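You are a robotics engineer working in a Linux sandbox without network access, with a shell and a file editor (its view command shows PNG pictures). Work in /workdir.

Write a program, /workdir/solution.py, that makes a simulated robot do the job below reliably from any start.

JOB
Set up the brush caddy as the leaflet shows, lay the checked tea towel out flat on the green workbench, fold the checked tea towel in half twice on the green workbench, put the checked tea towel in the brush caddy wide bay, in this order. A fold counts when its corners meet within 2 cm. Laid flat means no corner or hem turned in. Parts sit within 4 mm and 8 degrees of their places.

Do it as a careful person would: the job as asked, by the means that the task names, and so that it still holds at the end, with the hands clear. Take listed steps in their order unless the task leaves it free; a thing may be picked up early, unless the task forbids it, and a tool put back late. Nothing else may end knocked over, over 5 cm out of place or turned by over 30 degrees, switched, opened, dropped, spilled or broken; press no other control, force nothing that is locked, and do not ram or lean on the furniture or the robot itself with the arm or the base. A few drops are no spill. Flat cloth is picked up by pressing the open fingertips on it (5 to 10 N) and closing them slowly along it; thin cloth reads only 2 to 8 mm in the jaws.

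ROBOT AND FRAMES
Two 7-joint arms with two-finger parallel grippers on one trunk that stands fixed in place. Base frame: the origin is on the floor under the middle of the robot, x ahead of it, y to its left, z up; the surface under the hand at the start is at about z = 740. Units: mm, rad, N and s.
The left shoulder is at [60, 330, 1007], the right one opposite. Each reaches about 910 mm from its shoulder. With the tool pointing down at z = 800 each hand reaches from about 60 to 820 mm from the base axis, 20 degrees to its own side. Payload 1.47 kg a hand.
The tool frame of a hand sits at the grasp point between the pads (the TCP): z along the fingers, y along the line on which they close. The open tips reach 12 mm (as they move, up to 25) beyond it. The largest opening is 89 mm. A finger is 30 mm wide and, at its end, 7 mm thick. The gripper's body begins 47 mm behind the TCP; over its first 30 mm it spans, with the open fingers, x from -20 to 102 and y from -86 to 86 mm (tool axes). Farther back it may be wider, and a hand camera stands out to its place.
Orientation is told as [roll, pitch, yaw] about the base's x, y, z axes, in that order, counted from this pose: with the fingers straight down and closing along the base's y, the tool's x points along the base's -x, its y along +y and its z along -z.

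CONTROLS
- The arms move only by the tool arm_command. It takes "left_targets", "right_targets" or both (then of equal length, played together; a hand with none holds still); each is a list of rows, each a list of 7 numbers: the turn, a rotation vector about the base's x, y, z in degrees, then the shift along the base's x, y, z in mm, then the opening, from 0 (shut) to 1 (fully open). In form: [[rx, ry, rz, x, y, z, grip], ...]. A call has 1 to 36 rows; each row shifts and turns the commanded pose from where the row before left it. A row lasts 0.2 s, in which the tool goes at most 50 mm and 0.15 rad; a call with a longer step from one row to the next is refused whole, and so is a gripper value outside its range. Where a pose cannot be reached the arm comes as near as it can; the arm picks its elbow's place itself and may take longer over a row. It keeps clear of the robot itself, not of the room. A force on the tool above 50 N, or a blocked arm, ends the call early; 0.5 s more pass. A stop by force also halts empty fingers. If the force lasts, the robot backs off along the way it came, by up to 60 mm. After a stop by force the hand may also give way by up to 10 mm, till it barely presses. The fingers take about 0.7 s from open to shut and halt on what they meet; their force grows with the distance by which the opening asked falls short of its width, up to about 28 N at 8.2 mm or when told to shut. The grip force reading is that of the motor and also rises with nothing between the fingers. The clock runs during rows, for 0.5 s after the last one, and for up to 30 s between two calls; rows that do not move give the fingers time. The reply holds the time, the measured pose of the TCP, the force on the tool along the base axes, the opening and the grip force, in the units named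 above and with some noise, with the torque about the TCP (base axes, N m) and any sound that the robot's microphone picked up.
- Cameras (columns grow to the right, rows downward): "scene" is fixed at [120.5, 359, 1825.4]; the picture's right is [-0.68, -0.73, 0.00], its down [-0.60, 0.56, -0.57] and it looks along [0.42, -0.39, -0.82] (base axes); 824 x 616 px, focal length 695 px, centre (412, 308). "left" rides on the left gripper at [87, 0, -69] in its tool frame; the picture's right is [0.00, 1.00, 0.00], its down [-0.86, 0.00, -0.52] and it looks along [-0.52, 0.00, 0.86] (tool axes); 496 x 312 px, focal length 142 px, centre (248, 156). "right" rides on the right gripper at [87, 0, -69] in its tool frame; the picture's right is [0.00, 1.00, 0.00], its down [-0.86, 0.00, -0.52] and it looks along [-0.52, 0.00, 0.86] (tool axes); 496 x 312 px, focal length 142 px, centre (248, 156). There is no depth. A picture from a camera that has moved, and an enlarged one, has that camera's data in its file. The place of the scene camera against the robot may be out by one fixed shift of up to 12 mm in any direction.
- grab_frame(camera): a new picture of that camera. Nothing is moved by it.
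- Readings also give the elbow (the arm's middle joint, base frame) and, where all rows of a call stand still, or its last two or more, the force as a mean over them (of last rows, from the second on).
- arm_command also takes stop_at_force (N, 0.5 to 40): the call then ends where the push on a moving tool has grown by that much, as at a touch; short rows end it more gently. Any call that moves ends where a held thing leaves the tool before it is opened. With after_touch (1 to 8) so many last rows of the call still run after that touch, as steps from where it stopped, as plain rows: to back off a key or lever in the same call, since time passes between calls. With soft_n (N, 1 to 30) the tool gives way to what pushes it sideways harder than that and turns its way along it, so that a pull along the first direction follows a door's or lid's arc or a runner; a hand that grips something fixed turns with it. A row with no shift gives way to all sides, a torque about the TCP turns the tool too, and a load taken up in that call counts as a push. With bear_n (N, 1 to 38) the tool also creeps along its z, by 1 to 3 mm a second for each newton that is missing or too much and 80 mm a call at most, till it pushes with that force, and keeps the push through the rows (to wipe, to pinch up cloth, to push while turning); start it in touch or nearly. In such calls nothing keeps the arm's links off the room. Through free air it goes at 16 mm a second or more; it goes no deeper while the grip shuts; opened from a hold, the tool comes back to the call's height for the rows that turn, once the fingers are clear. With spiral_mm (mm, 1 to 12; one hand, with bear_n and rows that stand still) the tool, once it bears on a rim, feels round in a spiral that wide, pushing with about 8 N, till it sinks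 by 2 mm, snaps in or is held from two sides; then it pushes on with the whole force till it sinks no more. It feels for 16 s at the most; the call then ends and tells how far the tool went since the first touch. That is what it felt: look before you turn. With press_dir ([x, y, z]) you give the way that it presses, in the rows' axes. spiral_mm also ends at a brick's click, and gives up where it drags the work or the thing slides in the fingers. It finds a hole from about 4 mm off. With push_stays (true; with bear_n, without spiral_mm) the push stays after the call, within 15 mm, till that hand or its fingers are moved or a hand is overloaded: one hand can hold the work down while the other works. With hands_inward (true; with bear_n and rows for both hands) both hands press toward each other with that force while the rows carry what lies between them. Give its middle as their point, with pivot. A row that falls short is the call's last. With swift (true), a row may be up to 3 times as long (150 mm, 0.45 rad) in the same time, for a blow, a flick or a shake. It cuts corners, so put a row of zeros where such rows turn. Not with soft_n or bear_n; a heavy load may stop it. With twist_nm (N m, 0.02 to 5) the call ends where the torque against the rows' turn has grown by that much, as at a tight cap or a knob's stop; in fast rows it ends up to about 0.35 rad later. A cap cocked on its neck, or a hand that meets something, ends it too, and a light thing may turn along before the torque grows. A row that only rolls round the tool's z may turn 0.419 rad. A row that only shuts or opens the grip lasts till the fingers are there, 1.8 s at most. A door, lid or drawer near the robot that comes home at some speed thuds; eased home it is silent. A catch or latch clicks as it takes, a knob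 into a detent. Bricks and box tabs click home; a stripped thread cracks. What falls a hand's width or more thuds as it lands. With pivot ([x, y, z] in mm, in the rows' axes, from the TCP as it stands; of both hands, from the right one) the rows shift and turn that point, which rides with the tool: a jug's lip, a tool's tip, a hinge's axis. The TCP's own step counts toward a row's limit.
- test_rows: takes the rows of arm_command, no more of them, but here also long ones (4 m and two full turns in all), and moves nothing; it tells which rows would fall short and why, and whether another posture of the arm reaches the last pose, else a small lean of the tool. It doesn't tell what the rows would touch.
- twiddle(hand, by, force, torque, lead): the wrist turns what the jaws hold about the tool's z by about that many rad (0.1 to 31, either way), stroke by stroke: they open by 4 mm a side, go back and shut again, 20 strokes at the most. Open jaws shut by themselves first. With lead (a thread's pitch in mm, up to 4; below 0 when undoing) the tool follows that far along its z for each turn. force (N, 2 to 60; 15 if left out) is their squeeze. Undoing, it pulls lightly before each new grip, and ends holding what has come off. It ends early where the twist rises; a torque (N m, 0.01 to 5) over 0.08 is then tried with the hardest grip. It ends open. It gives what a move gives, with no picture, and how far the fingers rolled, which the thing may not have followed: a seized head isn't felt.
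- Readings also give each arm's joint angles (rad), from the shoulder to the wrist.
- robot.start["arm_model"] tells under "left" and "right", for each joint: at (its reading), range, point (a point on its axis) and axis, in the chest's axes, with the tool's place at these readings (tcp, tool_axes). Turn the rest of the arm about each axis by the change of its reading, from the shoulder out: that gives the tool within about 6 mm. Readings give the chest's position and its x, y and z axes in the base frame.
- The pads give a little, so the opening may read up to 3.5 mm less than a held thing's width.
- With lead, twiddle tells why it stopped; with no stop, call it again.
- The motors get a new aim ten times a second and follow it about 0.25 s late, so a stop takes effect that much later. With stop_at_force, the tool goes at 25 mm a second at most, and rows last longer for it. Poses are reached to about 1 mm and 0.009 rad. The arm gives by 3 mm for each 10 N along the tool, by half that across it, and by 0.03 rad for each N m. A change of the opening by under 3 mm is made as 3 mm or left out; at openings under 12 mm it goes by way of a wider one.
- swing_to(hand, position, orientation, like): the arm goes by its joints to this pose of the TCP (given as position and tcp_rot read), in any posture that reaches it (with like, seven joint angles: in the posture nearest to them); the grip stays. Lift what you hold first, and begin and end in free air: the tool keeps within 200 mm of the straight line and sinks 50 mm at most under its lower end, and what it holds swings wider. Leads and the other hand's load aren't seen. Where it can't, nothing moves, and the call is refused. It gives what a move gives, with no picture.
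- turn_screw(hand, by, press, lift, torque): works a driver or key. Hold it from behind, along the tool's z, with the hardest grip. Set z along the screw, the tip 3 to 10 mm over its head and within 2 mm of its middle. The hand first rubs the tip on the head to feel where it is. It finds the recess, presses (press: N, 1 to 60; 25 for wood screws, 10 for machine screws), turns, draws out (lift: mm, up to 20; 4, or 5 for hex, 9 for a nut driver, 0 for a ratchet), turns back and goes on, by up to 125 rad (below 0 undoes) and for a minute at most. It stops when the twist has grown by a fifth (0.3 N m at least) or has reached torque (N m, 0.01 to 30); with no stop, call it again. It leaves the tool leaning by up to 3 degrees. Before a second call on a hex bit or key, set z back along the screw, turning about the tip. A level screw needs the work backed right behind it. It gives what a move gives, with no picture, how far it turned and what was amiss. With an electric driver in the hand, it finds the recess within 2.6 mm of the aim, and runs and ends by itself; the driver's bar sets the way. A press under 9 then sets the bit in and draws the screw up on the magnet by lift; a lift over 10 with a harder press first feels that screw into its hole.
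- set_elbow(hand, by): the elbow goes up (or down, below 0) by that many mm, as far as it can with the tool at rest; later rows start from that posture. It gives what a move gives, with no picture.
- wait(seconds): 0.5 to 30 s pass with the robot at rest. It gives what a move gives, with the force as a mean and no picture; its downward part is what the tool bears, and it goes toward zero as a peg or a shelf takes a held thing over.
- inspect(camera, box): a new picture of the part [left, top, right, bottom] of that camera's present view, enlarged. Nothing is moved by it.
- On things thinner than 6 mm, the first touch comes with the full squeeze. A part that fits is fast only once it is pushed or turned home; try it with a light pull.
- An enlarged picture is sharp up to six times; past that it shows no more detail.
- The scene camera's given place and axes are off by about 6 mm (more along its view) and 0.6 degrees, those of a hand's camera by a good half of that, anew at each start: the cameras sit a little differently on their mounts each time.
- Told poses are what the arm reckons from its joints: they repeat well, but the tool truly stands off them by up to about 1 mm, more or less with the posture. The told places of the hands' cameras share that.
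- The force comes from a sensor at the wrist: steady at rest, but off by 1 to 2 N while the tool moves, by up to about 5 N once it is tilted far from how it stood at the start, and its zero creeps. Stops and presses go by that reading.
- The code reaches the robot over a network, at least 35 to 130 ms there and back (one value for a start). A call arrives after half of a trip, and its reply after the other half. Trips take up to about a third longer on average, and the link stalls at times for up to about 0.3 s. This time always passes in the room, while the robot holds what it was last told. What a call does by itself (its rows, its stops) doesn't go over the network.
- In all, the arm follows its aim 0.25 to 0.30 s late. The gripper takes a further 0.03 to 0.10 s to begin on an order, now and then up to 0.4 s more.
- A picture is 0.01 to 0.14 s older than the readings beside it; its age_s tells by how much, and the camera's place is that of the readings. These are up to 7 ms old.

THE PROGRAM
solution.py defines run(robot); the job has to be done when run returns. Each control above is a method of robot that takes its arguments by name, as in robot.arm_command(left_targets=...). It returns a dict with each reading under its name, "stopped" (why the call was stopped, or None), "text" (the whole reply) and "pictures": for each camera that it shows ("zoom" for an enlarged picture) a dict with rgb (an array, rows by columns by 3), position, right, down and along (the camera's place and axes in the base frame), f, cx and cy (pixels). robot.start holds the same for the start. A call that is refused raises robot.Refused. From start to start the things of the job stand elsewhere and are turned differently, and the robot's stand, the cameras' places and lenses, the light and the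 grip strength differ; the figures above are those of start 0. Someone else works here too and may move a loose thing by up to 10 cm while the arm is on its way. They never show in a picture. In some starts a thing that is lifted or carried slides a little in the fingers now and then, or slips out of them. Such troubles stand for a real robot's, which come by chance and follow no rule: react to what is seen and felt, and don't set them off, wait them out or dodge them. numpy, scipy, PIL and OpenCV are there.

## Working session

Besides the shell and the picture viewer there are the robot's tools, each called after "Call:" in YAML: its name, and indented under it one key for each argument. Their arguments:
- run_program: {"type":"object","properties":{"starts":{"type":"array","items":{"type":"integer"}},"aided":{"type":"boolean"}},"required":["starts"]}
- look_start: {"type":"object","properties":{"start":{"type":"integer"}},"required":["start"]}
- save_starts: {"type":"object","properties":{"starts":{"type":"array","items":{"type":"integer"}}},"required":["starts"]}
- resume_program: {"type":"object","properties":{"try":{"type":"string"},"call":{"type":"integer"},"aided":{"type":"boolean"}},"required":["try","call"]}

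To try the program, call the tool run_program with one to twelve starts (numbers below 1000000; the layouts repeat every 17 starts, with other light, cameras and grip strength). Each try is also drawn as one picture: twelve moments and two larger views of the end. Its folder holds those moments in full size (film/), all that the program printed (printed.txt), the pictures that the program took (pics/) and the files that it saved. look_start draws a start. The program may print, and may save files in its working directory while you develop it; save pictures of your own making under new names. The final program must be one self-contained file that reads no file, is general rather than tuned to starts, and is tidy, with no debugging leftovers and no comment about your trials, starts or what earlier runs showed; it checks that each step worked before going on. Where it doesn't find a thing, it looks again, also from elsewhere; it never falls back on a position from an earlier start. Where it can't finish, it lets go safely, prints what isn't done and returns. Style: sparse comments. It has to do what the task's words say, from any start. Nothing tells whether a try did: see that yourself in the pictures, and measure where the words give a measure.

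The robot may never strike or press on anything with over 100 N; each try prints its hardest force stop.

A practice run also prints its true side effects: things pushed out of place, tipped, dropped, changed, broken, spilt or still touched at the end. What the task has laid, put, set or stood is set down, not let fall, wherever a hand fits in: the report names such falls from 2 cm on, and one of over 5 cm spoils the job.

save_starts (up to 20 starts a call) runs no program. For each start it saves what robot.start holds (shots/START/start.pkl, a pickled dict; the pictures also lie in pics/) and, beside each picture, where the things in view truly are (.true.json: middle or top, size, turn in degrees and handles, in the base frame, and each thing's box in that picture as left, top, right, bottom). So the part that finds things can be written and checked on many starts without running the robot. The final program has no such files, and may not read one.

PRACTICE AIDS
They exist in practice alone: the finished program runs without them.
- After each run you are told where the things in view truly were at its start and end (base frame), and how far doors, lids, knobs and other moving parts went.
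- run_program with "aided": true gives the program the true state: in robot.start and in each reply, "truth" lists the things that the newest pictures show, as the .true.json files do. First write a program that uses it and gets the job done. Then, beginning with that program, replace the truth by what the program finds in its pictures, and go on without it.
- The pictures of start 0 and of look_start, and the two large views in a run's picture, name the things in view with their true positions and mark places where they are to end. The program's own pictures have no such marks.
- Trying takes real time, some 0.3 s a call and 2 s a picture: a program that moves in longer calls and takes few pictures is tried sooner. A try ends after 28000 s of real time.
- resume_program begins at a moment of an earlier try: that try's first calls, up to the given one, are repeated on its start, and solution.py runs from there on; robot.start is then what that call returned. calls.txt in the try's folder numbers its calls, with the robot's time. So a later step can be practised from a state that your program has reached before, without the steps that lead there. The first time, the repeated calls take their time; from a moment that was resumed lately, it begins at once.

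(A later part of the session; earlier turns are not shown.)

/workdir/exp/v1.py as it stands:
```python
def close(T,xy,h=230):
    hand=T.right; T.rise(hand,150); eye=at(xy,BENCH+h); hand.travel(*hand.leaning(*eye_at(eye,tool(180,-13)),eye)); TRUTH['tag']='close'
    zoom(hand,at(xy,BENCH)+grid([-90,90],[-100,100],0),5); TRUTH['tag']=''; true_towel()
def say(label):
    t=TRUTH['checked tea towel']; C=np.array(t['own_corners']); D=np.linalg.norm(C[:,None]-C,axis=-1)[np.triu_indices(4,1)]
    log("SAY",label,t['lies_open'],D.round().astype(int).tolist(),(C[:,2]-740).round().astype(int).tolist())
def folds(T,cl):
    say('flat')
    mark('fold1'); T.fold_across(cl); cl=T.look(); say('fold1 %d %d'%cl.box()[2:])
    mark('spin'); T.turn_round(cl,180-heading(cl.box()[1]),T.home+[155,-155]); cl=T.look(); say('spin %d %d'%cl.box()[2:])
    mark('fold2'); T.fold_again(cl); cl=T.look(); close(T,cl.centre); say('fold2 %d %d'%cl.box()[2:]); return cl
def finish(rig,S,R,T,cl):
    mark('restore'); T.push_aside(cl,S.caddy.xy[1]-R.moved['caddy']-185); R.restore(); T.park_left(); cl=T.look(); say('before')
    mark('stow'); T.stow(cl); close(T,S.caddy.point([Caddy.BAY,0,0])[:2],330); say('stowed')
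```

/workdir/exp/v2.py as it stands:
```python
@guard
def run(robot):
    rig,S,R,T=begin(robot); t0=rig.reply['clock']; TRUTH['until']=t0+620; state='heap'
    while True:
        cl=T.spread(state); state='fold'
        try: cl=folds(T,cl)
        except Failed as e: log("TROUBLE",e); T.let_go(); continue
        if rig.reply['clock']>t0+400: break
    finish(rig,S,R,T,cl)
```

View /workdir/tmp/m.png

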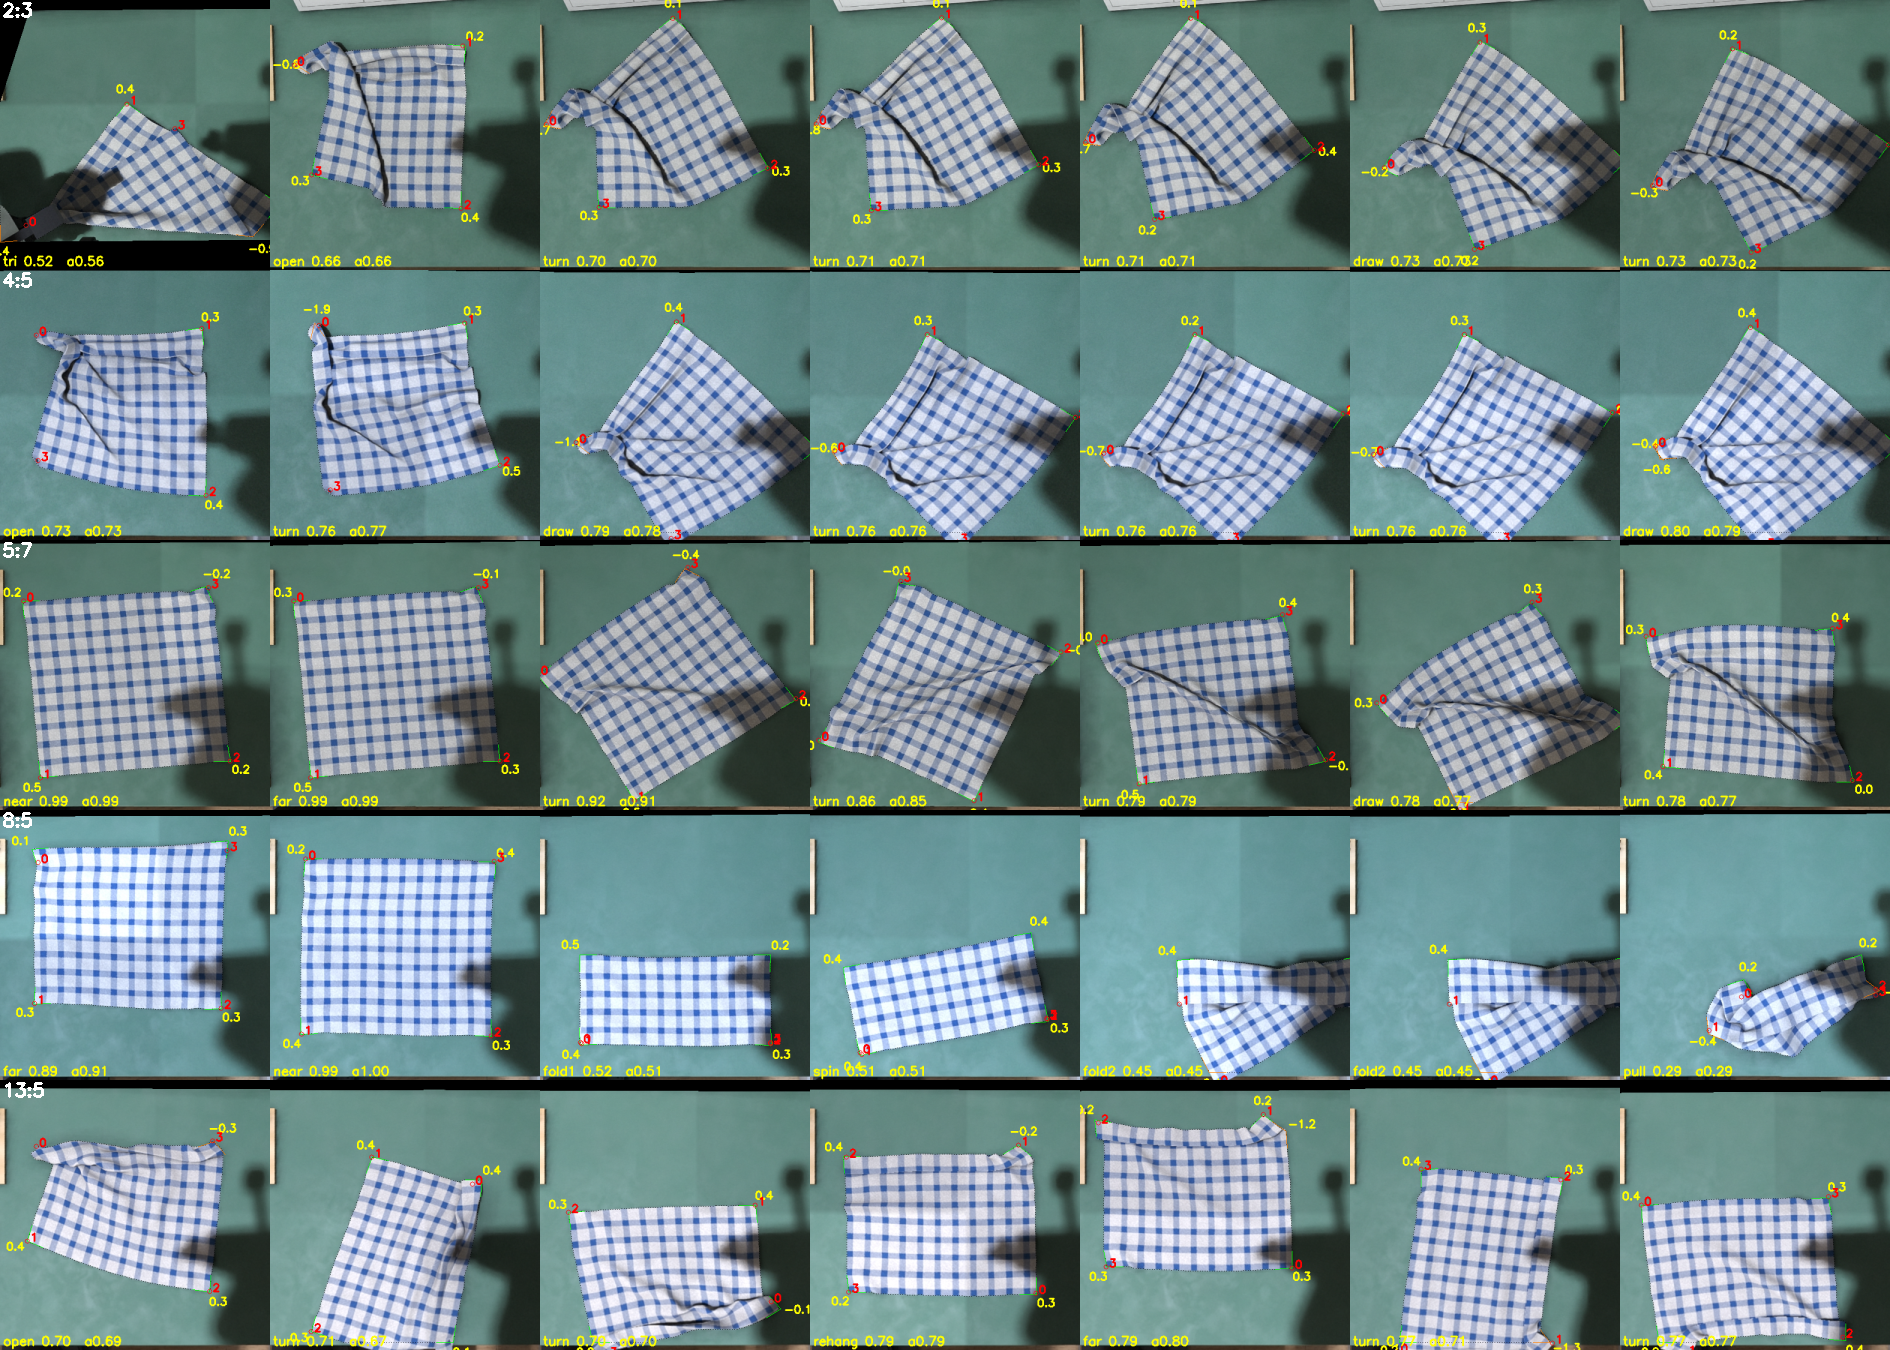

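```bash
cd /workdir && grep -h "bear_n" runs/087_start*/log.txt | grep -E "reach|short|meet" | grep " l [0-9]" | cut -c1-460 | sed 's/F \[.*press_dir[^}]*}//' | head -24; grep -h "bear_n" runs/079_start*/log.txt runs/077*/log.txt | grep -E "reach|short|meet" | grep " l [0-9]" | cut -c1-420 | sed 's/F \[.*press_dir[^}]*}//' | head; grep -n -E "out of reach" runs/087_start8/calls.txt | head -3 | cut -c1-900
```

```text
   . 477.2 rt633 l 17 [372.9, -349.5, 767.0] y89 l6 j3 0.2  left hand out of reach, approached as far as the arm can: row 5 (row 5: the arm is stretched; short by 5.0 mm and 0.035 rad)
   . 1870.1 rt3008 l 24 [403.1, -311.4, 766.7] y93 l1 j3 0.3  left hand out of reach, approached as far as the arm can: row 2 (row 2: the arm is stretched; short by 1.0 mm and 0.017 rad) | stops so far: 1, the hardest at 56 N
   . 2097.2 rt3562 l 17 [496.1, -263.7, 766.9] y73 l3 j3 0.3  left hand out of reach, approached as far as the arm can: row 7 (row 7: the arm is stretched; short by 10.0 mm and 0.052 rad) | stops so far: 1, the hardest at 56 N
   . 2222.7 rt3900 l 17 [521.5, -250.7, 766.7] y95 l4 j3 0.1  left hand out of reach, approached as far as the arm can: row 4 (row 4: the arm is stretched; short by 1.0 mm and 0.0 rad) | stops so far: 1, the hardest at 56 N
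   . 770.3 rt1283 l 24 [420.3, -314.6, 767.0] y103 l3 j3 0.3  left hand out of reach, approached as far as the arm can: row 5 (row 5: the arm is stretched; short by 3.0 mm and 0.087 rad)
   . 991.7 rt2030 l 17 [529.6, -245.9, 767.1] y110 l4 j3 0.3  left hand out of reach, approached as far as the arm can: row 4 (row 4: the arm is stretched; short by 3.0 mm and 0.017 rad)
   . 912.3 rt1858 l 17 [519.1, -267.0, 767.2] y79 l7 j3 0.2  left hand out of reach, approached as far as the arm can: row 6 (row 6: the arm is stretched; short by 1.0 mm and 0.0 rad)
   . 913.6 rt1900 l 24 [452.1, -290.1, 765.8] y132 l2 j3 0.2  left hand out of reach, approached as far as the arm can: row 12 (row 12: the arm is stretched; short by 7.0 mm and 0.07 rad)
   . 969.3 rt2056 l 24 [407.6, -327.9, 766.3] y137 l5 j3 0.1  left hand out of reach, approached as far as the arm can: row 11 (row 11: the arm is stretched; short by 1.0 mm and 0.035 rad)
   . 549.2 rt735 l 17 [401.9, -332.5, 767.2] y81 l5 j3 0.2  left hand out of reach, approached as far as the arm can: row 6 (row 6: the arm is stretched; short by 4.0 mm and 0.035 rad)
   . 682.0 rt1156 l 17 [528.4, -253.1, 767.2] y89 l5 j3 0.2  left hand out of reach, approached as far as the arm can: row 5 (row 5: the arm is stretched; short by 8.0 mm and 0.035 rad)
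   . 816.2 rt1618 l 17 [511.6, -256.1, 767.4] y103 l4 j3 0.1  left hand out of reach, approached as far as the arm can: row 6 (row 6: the arm is stretched; short by 1.0 mm and 0.0 rad)
   . 946.9 rt2098 l 17 [518.0, -257.1, 767.1] y95 l5 j3 0.1  left hand out of reach, approached as far as the arm can: row 6 (row 6: the arm is stretched; short by 4.0 mm and 0.017 rad)
   . 437.6 rt560 l 17 [380.4, -334.8, 767.0] y90 l3 j3 0.2  left hand out of reach, approached as far as the arm can: row 8 (row 8: the arm is stretched; short by 6.0 mm and 0.035 rad)
   . 571.1 rt963 l 24 [465.2, -293.4, 769.0] y103 l5 j3 0.1  left hand out of reach, approached as far as the arm can: row 9 (row 9: the arm is stretched; short by 3.0 mm and 0.035 rad)
   . 595.6 rt1017 l 24 [452.6, -281.9, 769.7] y108 l1 j3 0.0  left hand out of reach, approached as far as the arm can: row 2 (row 2: the arm is stretched; short by 1.0 mm and 0.017 rad)
   . 620.8 rt1084 l 24 [456.0, -287.8, 768.6] y107 l2 j3 0.0  left hand out of reach, approached as far as the arm can: row 5 (row 5: the arm is stretched; short by 3.0 mm and 0.052 rad)
   . 675.5 rt1194 l 24 [392.1, -334.9, 768.8] y123 l5 j3 0.1  left hand out of reach, approached as far as the arm can: row 6 (row 6: the arm is stretched; short by 1.0 mm and 0.017 rad)
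   . 700.7 rt1245 l 24 [387.7, -326.1, 768.1] y126 l2 j3 0.0  left hand out of reach, approached as far as the arm can: row 6 (row 6: the arm is stretched; short by 1.0 mm and 0.035 rad)
   . 725.7 rt1292 l 24 [387.0, -318.9, 767.4] y125 l1 j3 0.0  left hand out of reach, approached as far as the arm can: row 3 (row 3: the arm is stretched; short by 0.0 mm and 0.0 rad)
   . 783.0 rt1432 l 24 [389.4, -335.9, 768.7] y124 l4 j3 0.1  left hand out of reach, approached as far as the arm can: row 6 (row 6: the arm is stretched; short by 1.0 mm and 0.017 rad)
   . 809.9 rt1493 l 24 [385.6, -328.4, 768.1] y126 l2 j3 0.0  left hand out of reach, approached as far as the arm can: row 6 (row 6: the arm is stretched; short by 1.0 mm and 0.035 rad)
   . 895.7 rt1669 l 24 [396.3, -331.3, 767.4] y125 l4 j3 0.1  left hand out of reach, approached as far as the arm can: row 6 (row 6: the arm is stretched; short by 0.0 mm and 0.017 rad)
   . 921.8 rt1721 l 24 [390.7, -326.8, 767.3] y126 l3 j3 0.0  left hand out of reach, approached as far as the arm can: row 6 (row 6: the arm is stretched; short by 1.0 mm and 0.035 rad)
```

```bash
cd /workdir && awk '/^MOVE handle/{n++} n==1' runs/087_start10/log.txt | cut -c1-170 | head -90
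```

```text
MOVE handle right 6.73 33
CARRY 850.0 15.75
   . 336.9 rt440 r 20 [582.1, -180.0, 894.5] y-90 l0 j3 0.3 F [-0.4, -1.3, 0.1] g 17.9 0.0  
   . 337.7 rt440 r 1 [580.8, -181.0, 894.1] y-90 l0 j3 0.3 F [-0.2, -0.7, 0.0] g 17.9 0.0  
PICK handle 0.89 [-0.5, -0.3, 0.0] [0.0, 0.0, 100.0] miss [-0.7, -0.7, -1.3] tilt 0 yaw -90.0
   . 338.6 rt442 r 1 [580.8, -180.3, 879.2] y-91 l0 j3 0.3 F [-0.1, -0.7, 0.0] g 17.9 0.0  
   . 340.5 rt443 r 1 [579.7, -181.2, 845.4] y-91 l0 j3 0.2 F [-0.1, -0.8, -0.1] g 17.9 0.1 {'stop_at_force': 4} 
   . 341.7 rt445 r 2 [580.1, -180.7, 845.7] y-91 l0 j3 0.3 F [0.1, -0.6, 0.0] g 6.1 26.6  
   . 342.9 rt447 r 3 [580.1, -180.9, 894.0] y-91 l0 j3 0.3 F [-0.2, -0.5, -0.4] g 6.1 27.1  
CARRY 1010.0 16.95
   . 344.6 rt450 r 3 [580.2, -180.1, 1009.5] y-91 l0 j3 0.3 F [-0.4, -0.9, -0.9] g 6.1 27.9  
   . 347.4 rt455 r 11 [360.4, -196.9, 1009.4] y-178 l0 j3 0.3 F [0.1, -0.6, -0.4] g 6.1 27.6  
   . 348.9 rt457 r 4 [360.2, -197.1, 898.6] y-178 l0 j3 0.4 F [0.2, -0.5, -0.8] g 6.1 27.1  
PUT handle 0.79 [-0.3, -0.8] 0.31 miss [0.6, -0.5, -2.0] tilt 1 yaw -178.0
   . 349.8 rt459 r 1 [360.0, -196.5, 893.1] y-177 l0 j3 0.4 F [-0.3, -0.6, -0.6] g 6.1 26.8  
   . 353.1 rt464 r 17 [360.1, -197.1, 876.5] y-178 l0 j3 0.4 F [-0.2, -1.1, -0.1] g 6.1 27.0 {'stop_at_force': 2.5} stopped in row 14 (right hand): the force on the tool 
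MOMENT 3 [-3.0, 6.0, -4.0]
   . 353.9 rt466 r 1 [360.3, -197.0, 876.6] y-178 l0 j3 0.4 F [-0.2, -1.1, 0.0] g 6.1 27.3  
   . 354.7 rt467 r 1 [360.2, -197.1, 880.1] y-178 l0 j3 0.4 F [-0.2, -0.7, -0.2] g 6.1 28.0  
RIM [0.1, 0.1, 30.6] [-0.1, 0.0, -0.0] -0.04
   . 355.5 rt469 r 1 [361.6, -197.1, 880.2] y-178 l0 j3 0.4 F [-0.1, -0.6, -0.3] g 6.1 27.4  
   . 357.7 rt472 r 8 [361.4, -196.8, 868.4] y-178 l0 j3 0.4 F [0.2, -0.9, -0.6] g 6.1 27.4 {'stop_at_force': 2.5} 
MOMENT 3 [-2.0, 5.0, -3.0]
   . 358.7 rt474 r 2 [361.5, -197.1, 865.3] y-178 l0 j3 0.4 F [-0.1, -0.5, -0.5] g 6.1 26.7 {'stop_at_force': 2.5} 
MOMENT 6 [-4.0, 2.0, -1.0]
   . 359.7 rt475 r 2 [361.5, -197.2, 862.0] y-178 l0 j3 0.4 F [0.2, -0.5, -0.2] g 6.1 27.8 {'stop_at_force': 2.5} 
MOMENT 9 [0.0, 8.0, 0.0]
   . 361.7 rt477 r 7 [361.1, -196.8, 878.1] y-178 l0 j3 0.4 F [-0.3, -0.3, -0.5] g 6.1 27.2 {'stop_at_force': 7} 
   . 363.1 rt479 r 1 [361.8, -196.8, 869.4] y-178 l0 j3 0.4 F [-0.2, -0.5, 0.3] g 6.1 27.4 {'stop_at_force': 7} stopped in row 1 (right hand): the force on the tool chang
SHORT [1.7, 0.4, 19.9]
   . 364.5 rt481 r 4 [362.0, -196.3, 868.9] y-178 l1 j3 0.4 F [-5.2, -1.5, 10.0] g 6.1 27.3 {'bear_n': 10, 'press_dir': [0, 0, -1]} 
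PRESS [1.9, 0.9, 19.4]
   . 365.7 rt483 r 3 [361.1, -196.5, 898.0] y-178 l0 j3 0.4 F [-0.1, -0.5, -0.4] g 6.1 27.5  
TROUBLE the handle does not go in
CARRY 1010.0 16.45
   . 367.3 rt486 r 3 [360.8, -197.3, 1009.4] y-178 l0 j3 0.3 F [-0.2, -0.7, -0.3] g 6.1 27.1  
   . 370.3 rt491 r 11 [581.6, -180.2, 1010.6] y-91 l0 j3 0.2 F [0.0, -0.3, -0.6] g 6.1 27.3  
   . 371.8 rt493 r 4 [579.9, -180.5, 894.6] y-90 l0 j3 0.2 F [-0.1, -0.4, -0.4] g 6.1 27.6  
   . 374.5 rt497 r 2 [581.4, -178.4, 847.8] y-90 l1 j3 0.2 F [-0.8, 2.9, 6.5] g 6.1 27.1 {'stop_at_force': 8} 
   . 376.5 rt500 r 3 [581.2, -178.5, 847.3] y-90 l1 j3 0.2 F [-0.1, -0.5, 0.0] g 17.9 0.0  
   . 377.5 rt501 r 2 [580.7, -181.4, 890.8] y-90 l0 j3 0.2 F [-0.2, -0.6, -0.4] g 17.9 0.0  
   . 378.5 rt502 r 2 [580.6, -181.1, 964.7] y-90 l0 j3 0.2 F [-0.1, -0.6, -0.5] g 17.9 0.0  
   . 381.9 rt506 r 14 [360.7, -439.9, 1097.8] y160 l0 j3 -0.0 F [-0.2, -0.1, -0.1] g 17.9 0.1  
   . 384.7 rt509 l 7 [428.4, 154.6, 1120.8] y180 l15 j3 -0.2 F [0.3, -0.1, -0.1] g 36.8 0.0  
   . 386.6 rt512 l 1 [428.1, 153.6, 1121.0] y180 l15 j3 -0.2 F [0.2, -0.1, -0.2] g 36.8 0.1  
   . 388.5 rt514 l 7 [359.9, 440.5, 1096.6] y-160 l0 j3 -0.6 F [0.3, 0.3, -0.2] g 36.8 0.0  
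   . 390.9 rt516 r 5 [374.5, -306.9, 1122.8] y180 l13 j3 0.1 F [0.1, -0.1, -0.3] g 17.9 0.0  
   . 392.7 rt519 r 4 [476.1, -306.4, 1099.8] y180 l42 j3 0.2 F [0.1, -0.3, -0.4] g 17.9 0.0  
   . 398.4 rt524 r 25 [355.5, -79.1, 1087.4] y-20 l10 j3 0.1 F [-0.1, -0.2, -0.1] g 17.9 0.1  
FIND Caddy 0.61 0.34 [328.7, -151.5] 272.2
BENCH 201.0 196.0
FIND Board 0.88 0.58 [532.4, -158.4] -90.51
FIND Leaflet 0.67 0.28 [648.8, -444.8] 7.84
FIND Handle 0.34 0.47 [581.0, -209.0] 89.66
```

```bash
cd /workdir; wc -l src/*.py exp/g0.py exp/v1.py exp/v2.py; cat src/70_towel.py
```

```text
    74 src/00_head.py
    71 src/01_dev.py
   143 src/05_view.py
    62 src/10_kin.py
   237 src/20_motion.py
    98 src/30_seen.py
   304 src/35_things.py
    71 src/40_vantage.py
   130 src/45_scene.py
   134 src/50_grasp.py
   306 src/55_assembly.py
    74 src/57_room.py
   201 src/60_towel_seen.py
   234 src/70_towel.py
   179 src/75_spread.py
    76 src/80_fold.py
    16 exp/g0.py
    14 exp/v1.py
     9 exp/v2.py
  2433 total
# ---------------------------------------------------------------- handling cloth

LOW = BENCH + 26
DOWN = [0, 0, -1]


def standing(hand, xy, R):
    """The pose, leant as far as the reach needs, in which the lowest edge of the shut fingertips is on the bench at xy."""
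    pose = None, R
    for _ in range(3):
        edge = sum(half * axis * np.clip(-8 * axis[2], -1, 1) for half, axis in ((15, pose[1][:, 0]), (7, pose[1][:, 1])))
        pose = hand.tip_pose(at(xy, BENCH - 3) - edge, R, 50)
    if not hand.reaches(*pose):
        raise Failed("the towel is out of reach")
    return pose


def facing(hand, xy, yaw):
    """Of the two yaws that close along the same line, the one that is farther from the wrist's stop."""
    return yaw + 180 * (abs(wrap(yaw - hand.bearing(xy))) < 90)


class Handling:
    """Moves for cloth in the free part of the bench, between the caddy and the right wall."""

    def __init__(self, scene):
        self.scene, self.rig, self.left, self.right = scene, scene.rig, scene.rig.left, scene.rig.right
        self.wall, self.back = scene.left_edge - 1190, scene.front + 400
        if scene.leaflet:
            edge = scene.leaflet.point(grid(0, np.linspace(-210, 210, 22), 0))
            self.back = np.min(edge[(edge[:, 1] < Room.SIDE) & (edge[:, 1] > -620), 0], initial=scene.front + 600)
        # Where the near left corner of the open towel belongs.
        self.home = np.array([max(scene.front + 25, np.clip(self.back - 360, 262, 285)), Room.SIDE - 55])
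        log("SITE", self.home, self.back)  # DEV

    def view(self, xy, height, side):
        hand, scene = self.right, self.scene
        self.rise(hand, 150)
        hand.grip = FULL_OPENING
        eye = at(xy, BENCH + height)
        hand.travel(*hand.leaning(*eye_at(eye, tool(180, -13)), eye))
        plan = Plan(panorama(hand), (scene.front - 10, self.wall + 15), (self.home[0] + 440, side), BENCH + 2)
        cloth = Cloth(plan, (plan.xy[..., 0] > scene.front + 2) & ~np.any([t.covers(plan.xy, 3) for t in scene.furniture()], 0))
        note_cloth(cloth)  # DEV
        return cloth

    def look(self, offset=(150, -200), height=450):
        """The towel from above; where it does not show, from other places."""
        for shift, side in (((0, 0), 10), ((90, -120), 10), ((60, 130), 260)):
            cloth = self.view(self.home + offset + shift, height, Room.SIDE + side)
            if cloth.found:
                return cloth
            self.let_go()
            height = 450
        raise Failed("the towel is not to be seen")

    def rise(self, hand, height):
        if hand.p[2] < BENCH + height - 5:
            hand.move(hand.leaning(at(hand.p, BENCH + height), hand.R, hand.p))

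    def stance(self, hand, places, yaws, opening):
        """An orientation with the fingertips level with each other, in which the hand can work at the places."""
        blocks, points = self.scene.obstacles(), gripper(opening)
        for pitch in sorted(range(-45, 46, 3), key=abs):
            for yaw in yaws:
                R = tool(hand.allows(places[0], yaw), pitch)
                if all(clearance(at(xy, LOW) + points @ R.T, blocks) > 5 and hand.reaches(at(xy, LOW - 8), R)
                       and hand.reaches(at(xy, LOW + 40), R) for xy in places):
                    return R
        raise Failed("the towel is out of reach")

    def hover(self, hand, xy, R, opening):
        self.rise(hand, 125)
        hand.grip = opening
        above = hand.leaning(at(xy, LOW + 100), R, at(xy, LOW + 100))
        carry(hand, above, self.scene.obstacles())
        if hand is self.right and not -0.1 < hand.q[2] < 0.8:
            hand.swing(*above, 0.4)

    def touch(self, hand, xy, R, height=12):
        if hand.move((at(xy, LOW + height), R)) or norm(hand.p[:2] - xy) > 8:
            raise Failed("the hand did not get to the towel")
        hand.shift([0, 0, -height - 22], stop_at_force=2.5)

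    def gather(self, hand, force):
        hand.play([hand.row()] * 2 + hand.grip_rows(0, int(hand.grip / 7.2)) + [hand.row()], bear_n=force, press_dir=DOWN)
        log("PINCH", hand.side, hand.tip, hand.yaw, np.degrees(norm(split_pose(hand.R)[0])), hand.opening, hand.read("grip_force"))  # DEV
        hand.shift(10 * UP)

    def pinch(self, hand, xy, yaw, inward, opening=36, force=5, height=12):
        """Gathers a ridge between the fingertips; a narrow, light pinch takes the top layer alone."""
        R = self.stance(hand, [xy, xy + 15 * inward], [yaw], opening)
        self.hover(hand, xy, R, opening)
        xy = xy + inward * min(np.degrees(norm(split_pose(R)[0])), 7)
        for n in range(3):
            self.touch(hand, xy + 4 * n * inward, R, height)
            self.gather(hand, force + 1.5 * n)
            if hand.opening > 1.4:
                return
            hand.set_grip(opening + 10 * n + 10)
        raise Failed("the fingers missed the towel")

    def pinch_corner(self, hand, corner, height=12):
        """Pinches a ridge that runs out to the tip."""
        xy = corner.tip + 24 * corner.inward
        self.pinch(hand, xy, facing(hand, xy, heading(corner.inward)), corner.inward, height=height)

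    def pinch_hem(self, hand, tip, along, across):
        """Pinches a ridge that runs along the hem that leads from a corner to the other hand."""
        self.pinch(hand, tip + 24 * along + 22 * across, heading(along) + 180 * (hand is self.left), along, 38)

    def pinch_layers(self, hand, xy, R, least):
        """Raises a ridge in all layers, then eases off before closing on it, so that its two sides stay equal."""
        p, R = standing(hand, xy, R)
        self.hover(hand, p[:2], R, 43)
        for opening in (43, 47, 51):
            hand.grip = opening
            self.touch(hand, p[:2], R, 20)
            hand.play([hand.row()] * 2 + hand.grip_rows(opening - 27, 5) + [hand.row()], bear_n=9, press_dir=DOWN)
            hand.play([hand.row(5 * UP)] + hand.grip_rows(0, 2) + [hand.row()] * 2)
            log("PINCH", hand.side, hand.tip, hand.yaw, np.degrees(norm(split_pose(hand.R)[0])), hand.opening, hand.read("grip_force"))  # DEV
            if hand.opening > least:
                return
            hand.shift(-8 * UP, stop_at_force=2.5)
            hand.play([hand.row()] + hand.grip_rows(opening, 6) + [hand.row()], bear_n=9, press_dir=DOWN)
            hand.shift(30 * UP)
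        raise Failed("the fingers do not get the layers")

    def release(self, *hands, smooth=False):
        """Sets the pinches down; the opening fingers may smooth them out."""
        for hand in hands if smooth else ():
            hand.shift([0, 0, LOW - 8 - hand.p[2]], speed=20, stop_at_force=2.5)
            hand.play([hand.row()] + hand.grip_rows(36, 4) + [hand.row()], bear_n=3, press_dir=DOWN)
        self.rig.play({h: h.grip_rows(36, 1 if smooth else 3) + self.withdrawal(h) for h in hands})

    def withdrawal(self, hand):
        top = hand.p + 50 * (UP - hand.R[:, 2])
        return hand.rows(hand.p + 10 * (UP - hand.R[:, 2]), hand.leaning(top, hand.R, top))

    def park_left(self):
        hand = self.left
        if hand.p[1] < 0:
            hand.move(hand.leaning(at(hand.p, max(hand.p[2], BENCH + 250)), hand.R, hand.p))
            hand.travel(*hand.pose([400, 40, BENCH + 320], 110))

    def shake(self, *hands):
        self.rig.play({h: [h.row([0, 0, 110]), h.row([0, 0, -110])] * 3 + [h.row()] * 3 for h in hands}, swift=True)
        self.check_hold(*hands)

    def check_hold(self, *hands):
        if any(hand.opening < 0.5 for hand in hands):
            raise Failed("the towel slipped out")

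    def pair(self, grips, span, ahead, height, back=0.0, aside=-18):
        """Places for the fingertips of both hands, counted from home; back swings the fingers toward the robot."""
        x, y = self.home + [ahead, aside]
        return [(np.array([x, y - offset, BENCH + height]), turn([0, 1, 0], back) @ R) for offset, R in zip((0, span), grips)]

    def lift(self, stop, height=110):
        left, right = self.left, self.right
        apart = unit(at(right.p - left.p, 0))
        self.rig.together([(h.tip + height * UP + s * 0.07 * height * apart, h.R) for h, s in ((left, 1), (right, -1))], stop)
        self.check_hold(left, right)

    def stretch(self, grips, most):
        """Draws what both hands hold taut along y, with room to shake it; returns the span."""
        left, right = self.left, self.right
        by = np.array([0, norm(left.tip - right.tip) - most, 0])
        self.rig.play({left: left.rows(left.tip_pose(left.tip, grips[0], 125)),
                       right: right.rows((right.p, right.tip_pose(right.tip + 0.8 * by, grips[1], 125)[1]))})
        if not right.shift(by, speed=20, stop_at_force=3):
            raise Failed("the towel slipped out")
        right.shift([0, 8, 0])
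        log("SPAN", norm(left.tip - right.tip))  # DEV
        return norm(left.tip - right.tip)

    def draw_on(self, grips, span, height, stops, aside=-18):
        """Lets the hanging cloth down before the bench and draws it on over the edge, which combs it out."""
        edge = self.scene.front - 25 - self.home[0]
        down = [self.pair(grips, span, *stop, aside) for stop in ((edge + 60, height, 30), (edge, height, 42), (edge, 60, 42))]
        try:
            self.rig.together(*down, speed=30)
        except Failed:
            self.right.swing(self.right.p, self.right.R, -0.4)
            self.rig.together(*down[1:], speed=30)
        self.rig.together(*[self.pair(grips, span, *stop, aside) for stop in ((edge + 70, stops[0][1] + 12, 20), *stops)], speed=25)
        self.check_hold(self.left, self.right)

    def rub(self, tracks, height=25):
        """Presses shut fingertips on the cloth and takes it along tracks, each a list of (place, orientation)."""
        rows = {}
        for hand, track in tracks.items():
            poses = [standing(hand, xy, R) for xy, R in track]
            tips = [p + TIP * R[:, 2] - at(xy, 0) for (p, R), (xy, _) in zip(poses, track)]
            poses = [(p + at(R @ track[0][1].T @ tips[0] - tip, 0), leant) for (p, leant), tip, (_, R) in zip(poses, tips, track)]
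            self.hover(hand, poses[0][0][:2], poses[0][1], 0)
            self.touch(hand, poses[0][0][:2], poses[0][1], height)
            log("RUB", hand.side, [int(np.degrees(norm(split_pose(R)[0]))) for _, R in poses])  # DEV
            steps = [(b[0] - a[0], np.degrees(rotvec(b[1] @ a[1].T))) for a, b in zip(poses, poses[1:])]
            rows[hand] = [hand.row()] + [hand.row(shift, spin * min(1, 8 / (norm(spin) + 1e-9))) for shift, spin in steps] + [hand.row()]
        self.rig.play(rows, bear_n=4, press_dir=DOWN)
        self.rig.play({hand: self.withdrawal(hand) for hand in tracks})
        self.park_left()

    def turn_round(self, cloth, angle, goal):
        """Turns the cloth by up to about a quarter, with two fingertips, and brings its middle to the goal."""
        inside, tracks = ndimage.distance_transform_edt(cloth.mask), {}
        first = max(107 - angle / 2 - np.array([0, 9, 18, 27]),
                    key=lambda a: min(25, *cloth.plan.sample(inside, cloth.centre + np.outer([110, -110], direction(a)))))
        for hand, radius, yaw in ((self.left, 110, 28), (self.right, -110, 118)):
            tracks[hand] = [(cloth.centre + s * (goal - cloth.centre) + radius * direction(first + s * angle),
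                             tool(first + s * angle + yaw)) for s in np.linspace(0, 1, 23)]
        self.rub(tracks)

    def let_go(self):
        """Sets down whatever is held, on the bench."""
        holding = [hand for hand in (self.left, self.right) if hand.grip == 0 and hand.opening > 0.5]
        for hand in (self.left, self.right):
            if hand not in holding:
                hand.set_grip(36)
                self.rise(hand, 150)
        if self.left not in holding:
            self.park_left()
        elif self.right not in holding:
            self.right.travel(*self.right.pose(at(self.home + [100, -400], BENCH + 300), 225))
        if holding:
            middle = np.mean([hand.tip for hand in holding], 0)
            place = self.home + [170, -150 if self.right in holding else -40]
            for shift in (at(place, middle[2]) - middle, (BENCH + 25 - middle[2]) * UP):
                self.rig.play({hand: hand.rows(hand.tip_pose(hand.tip + shift, hand.R), speed=30) for hand in holding})
            self.release(*holding)
        self.park_left()
```

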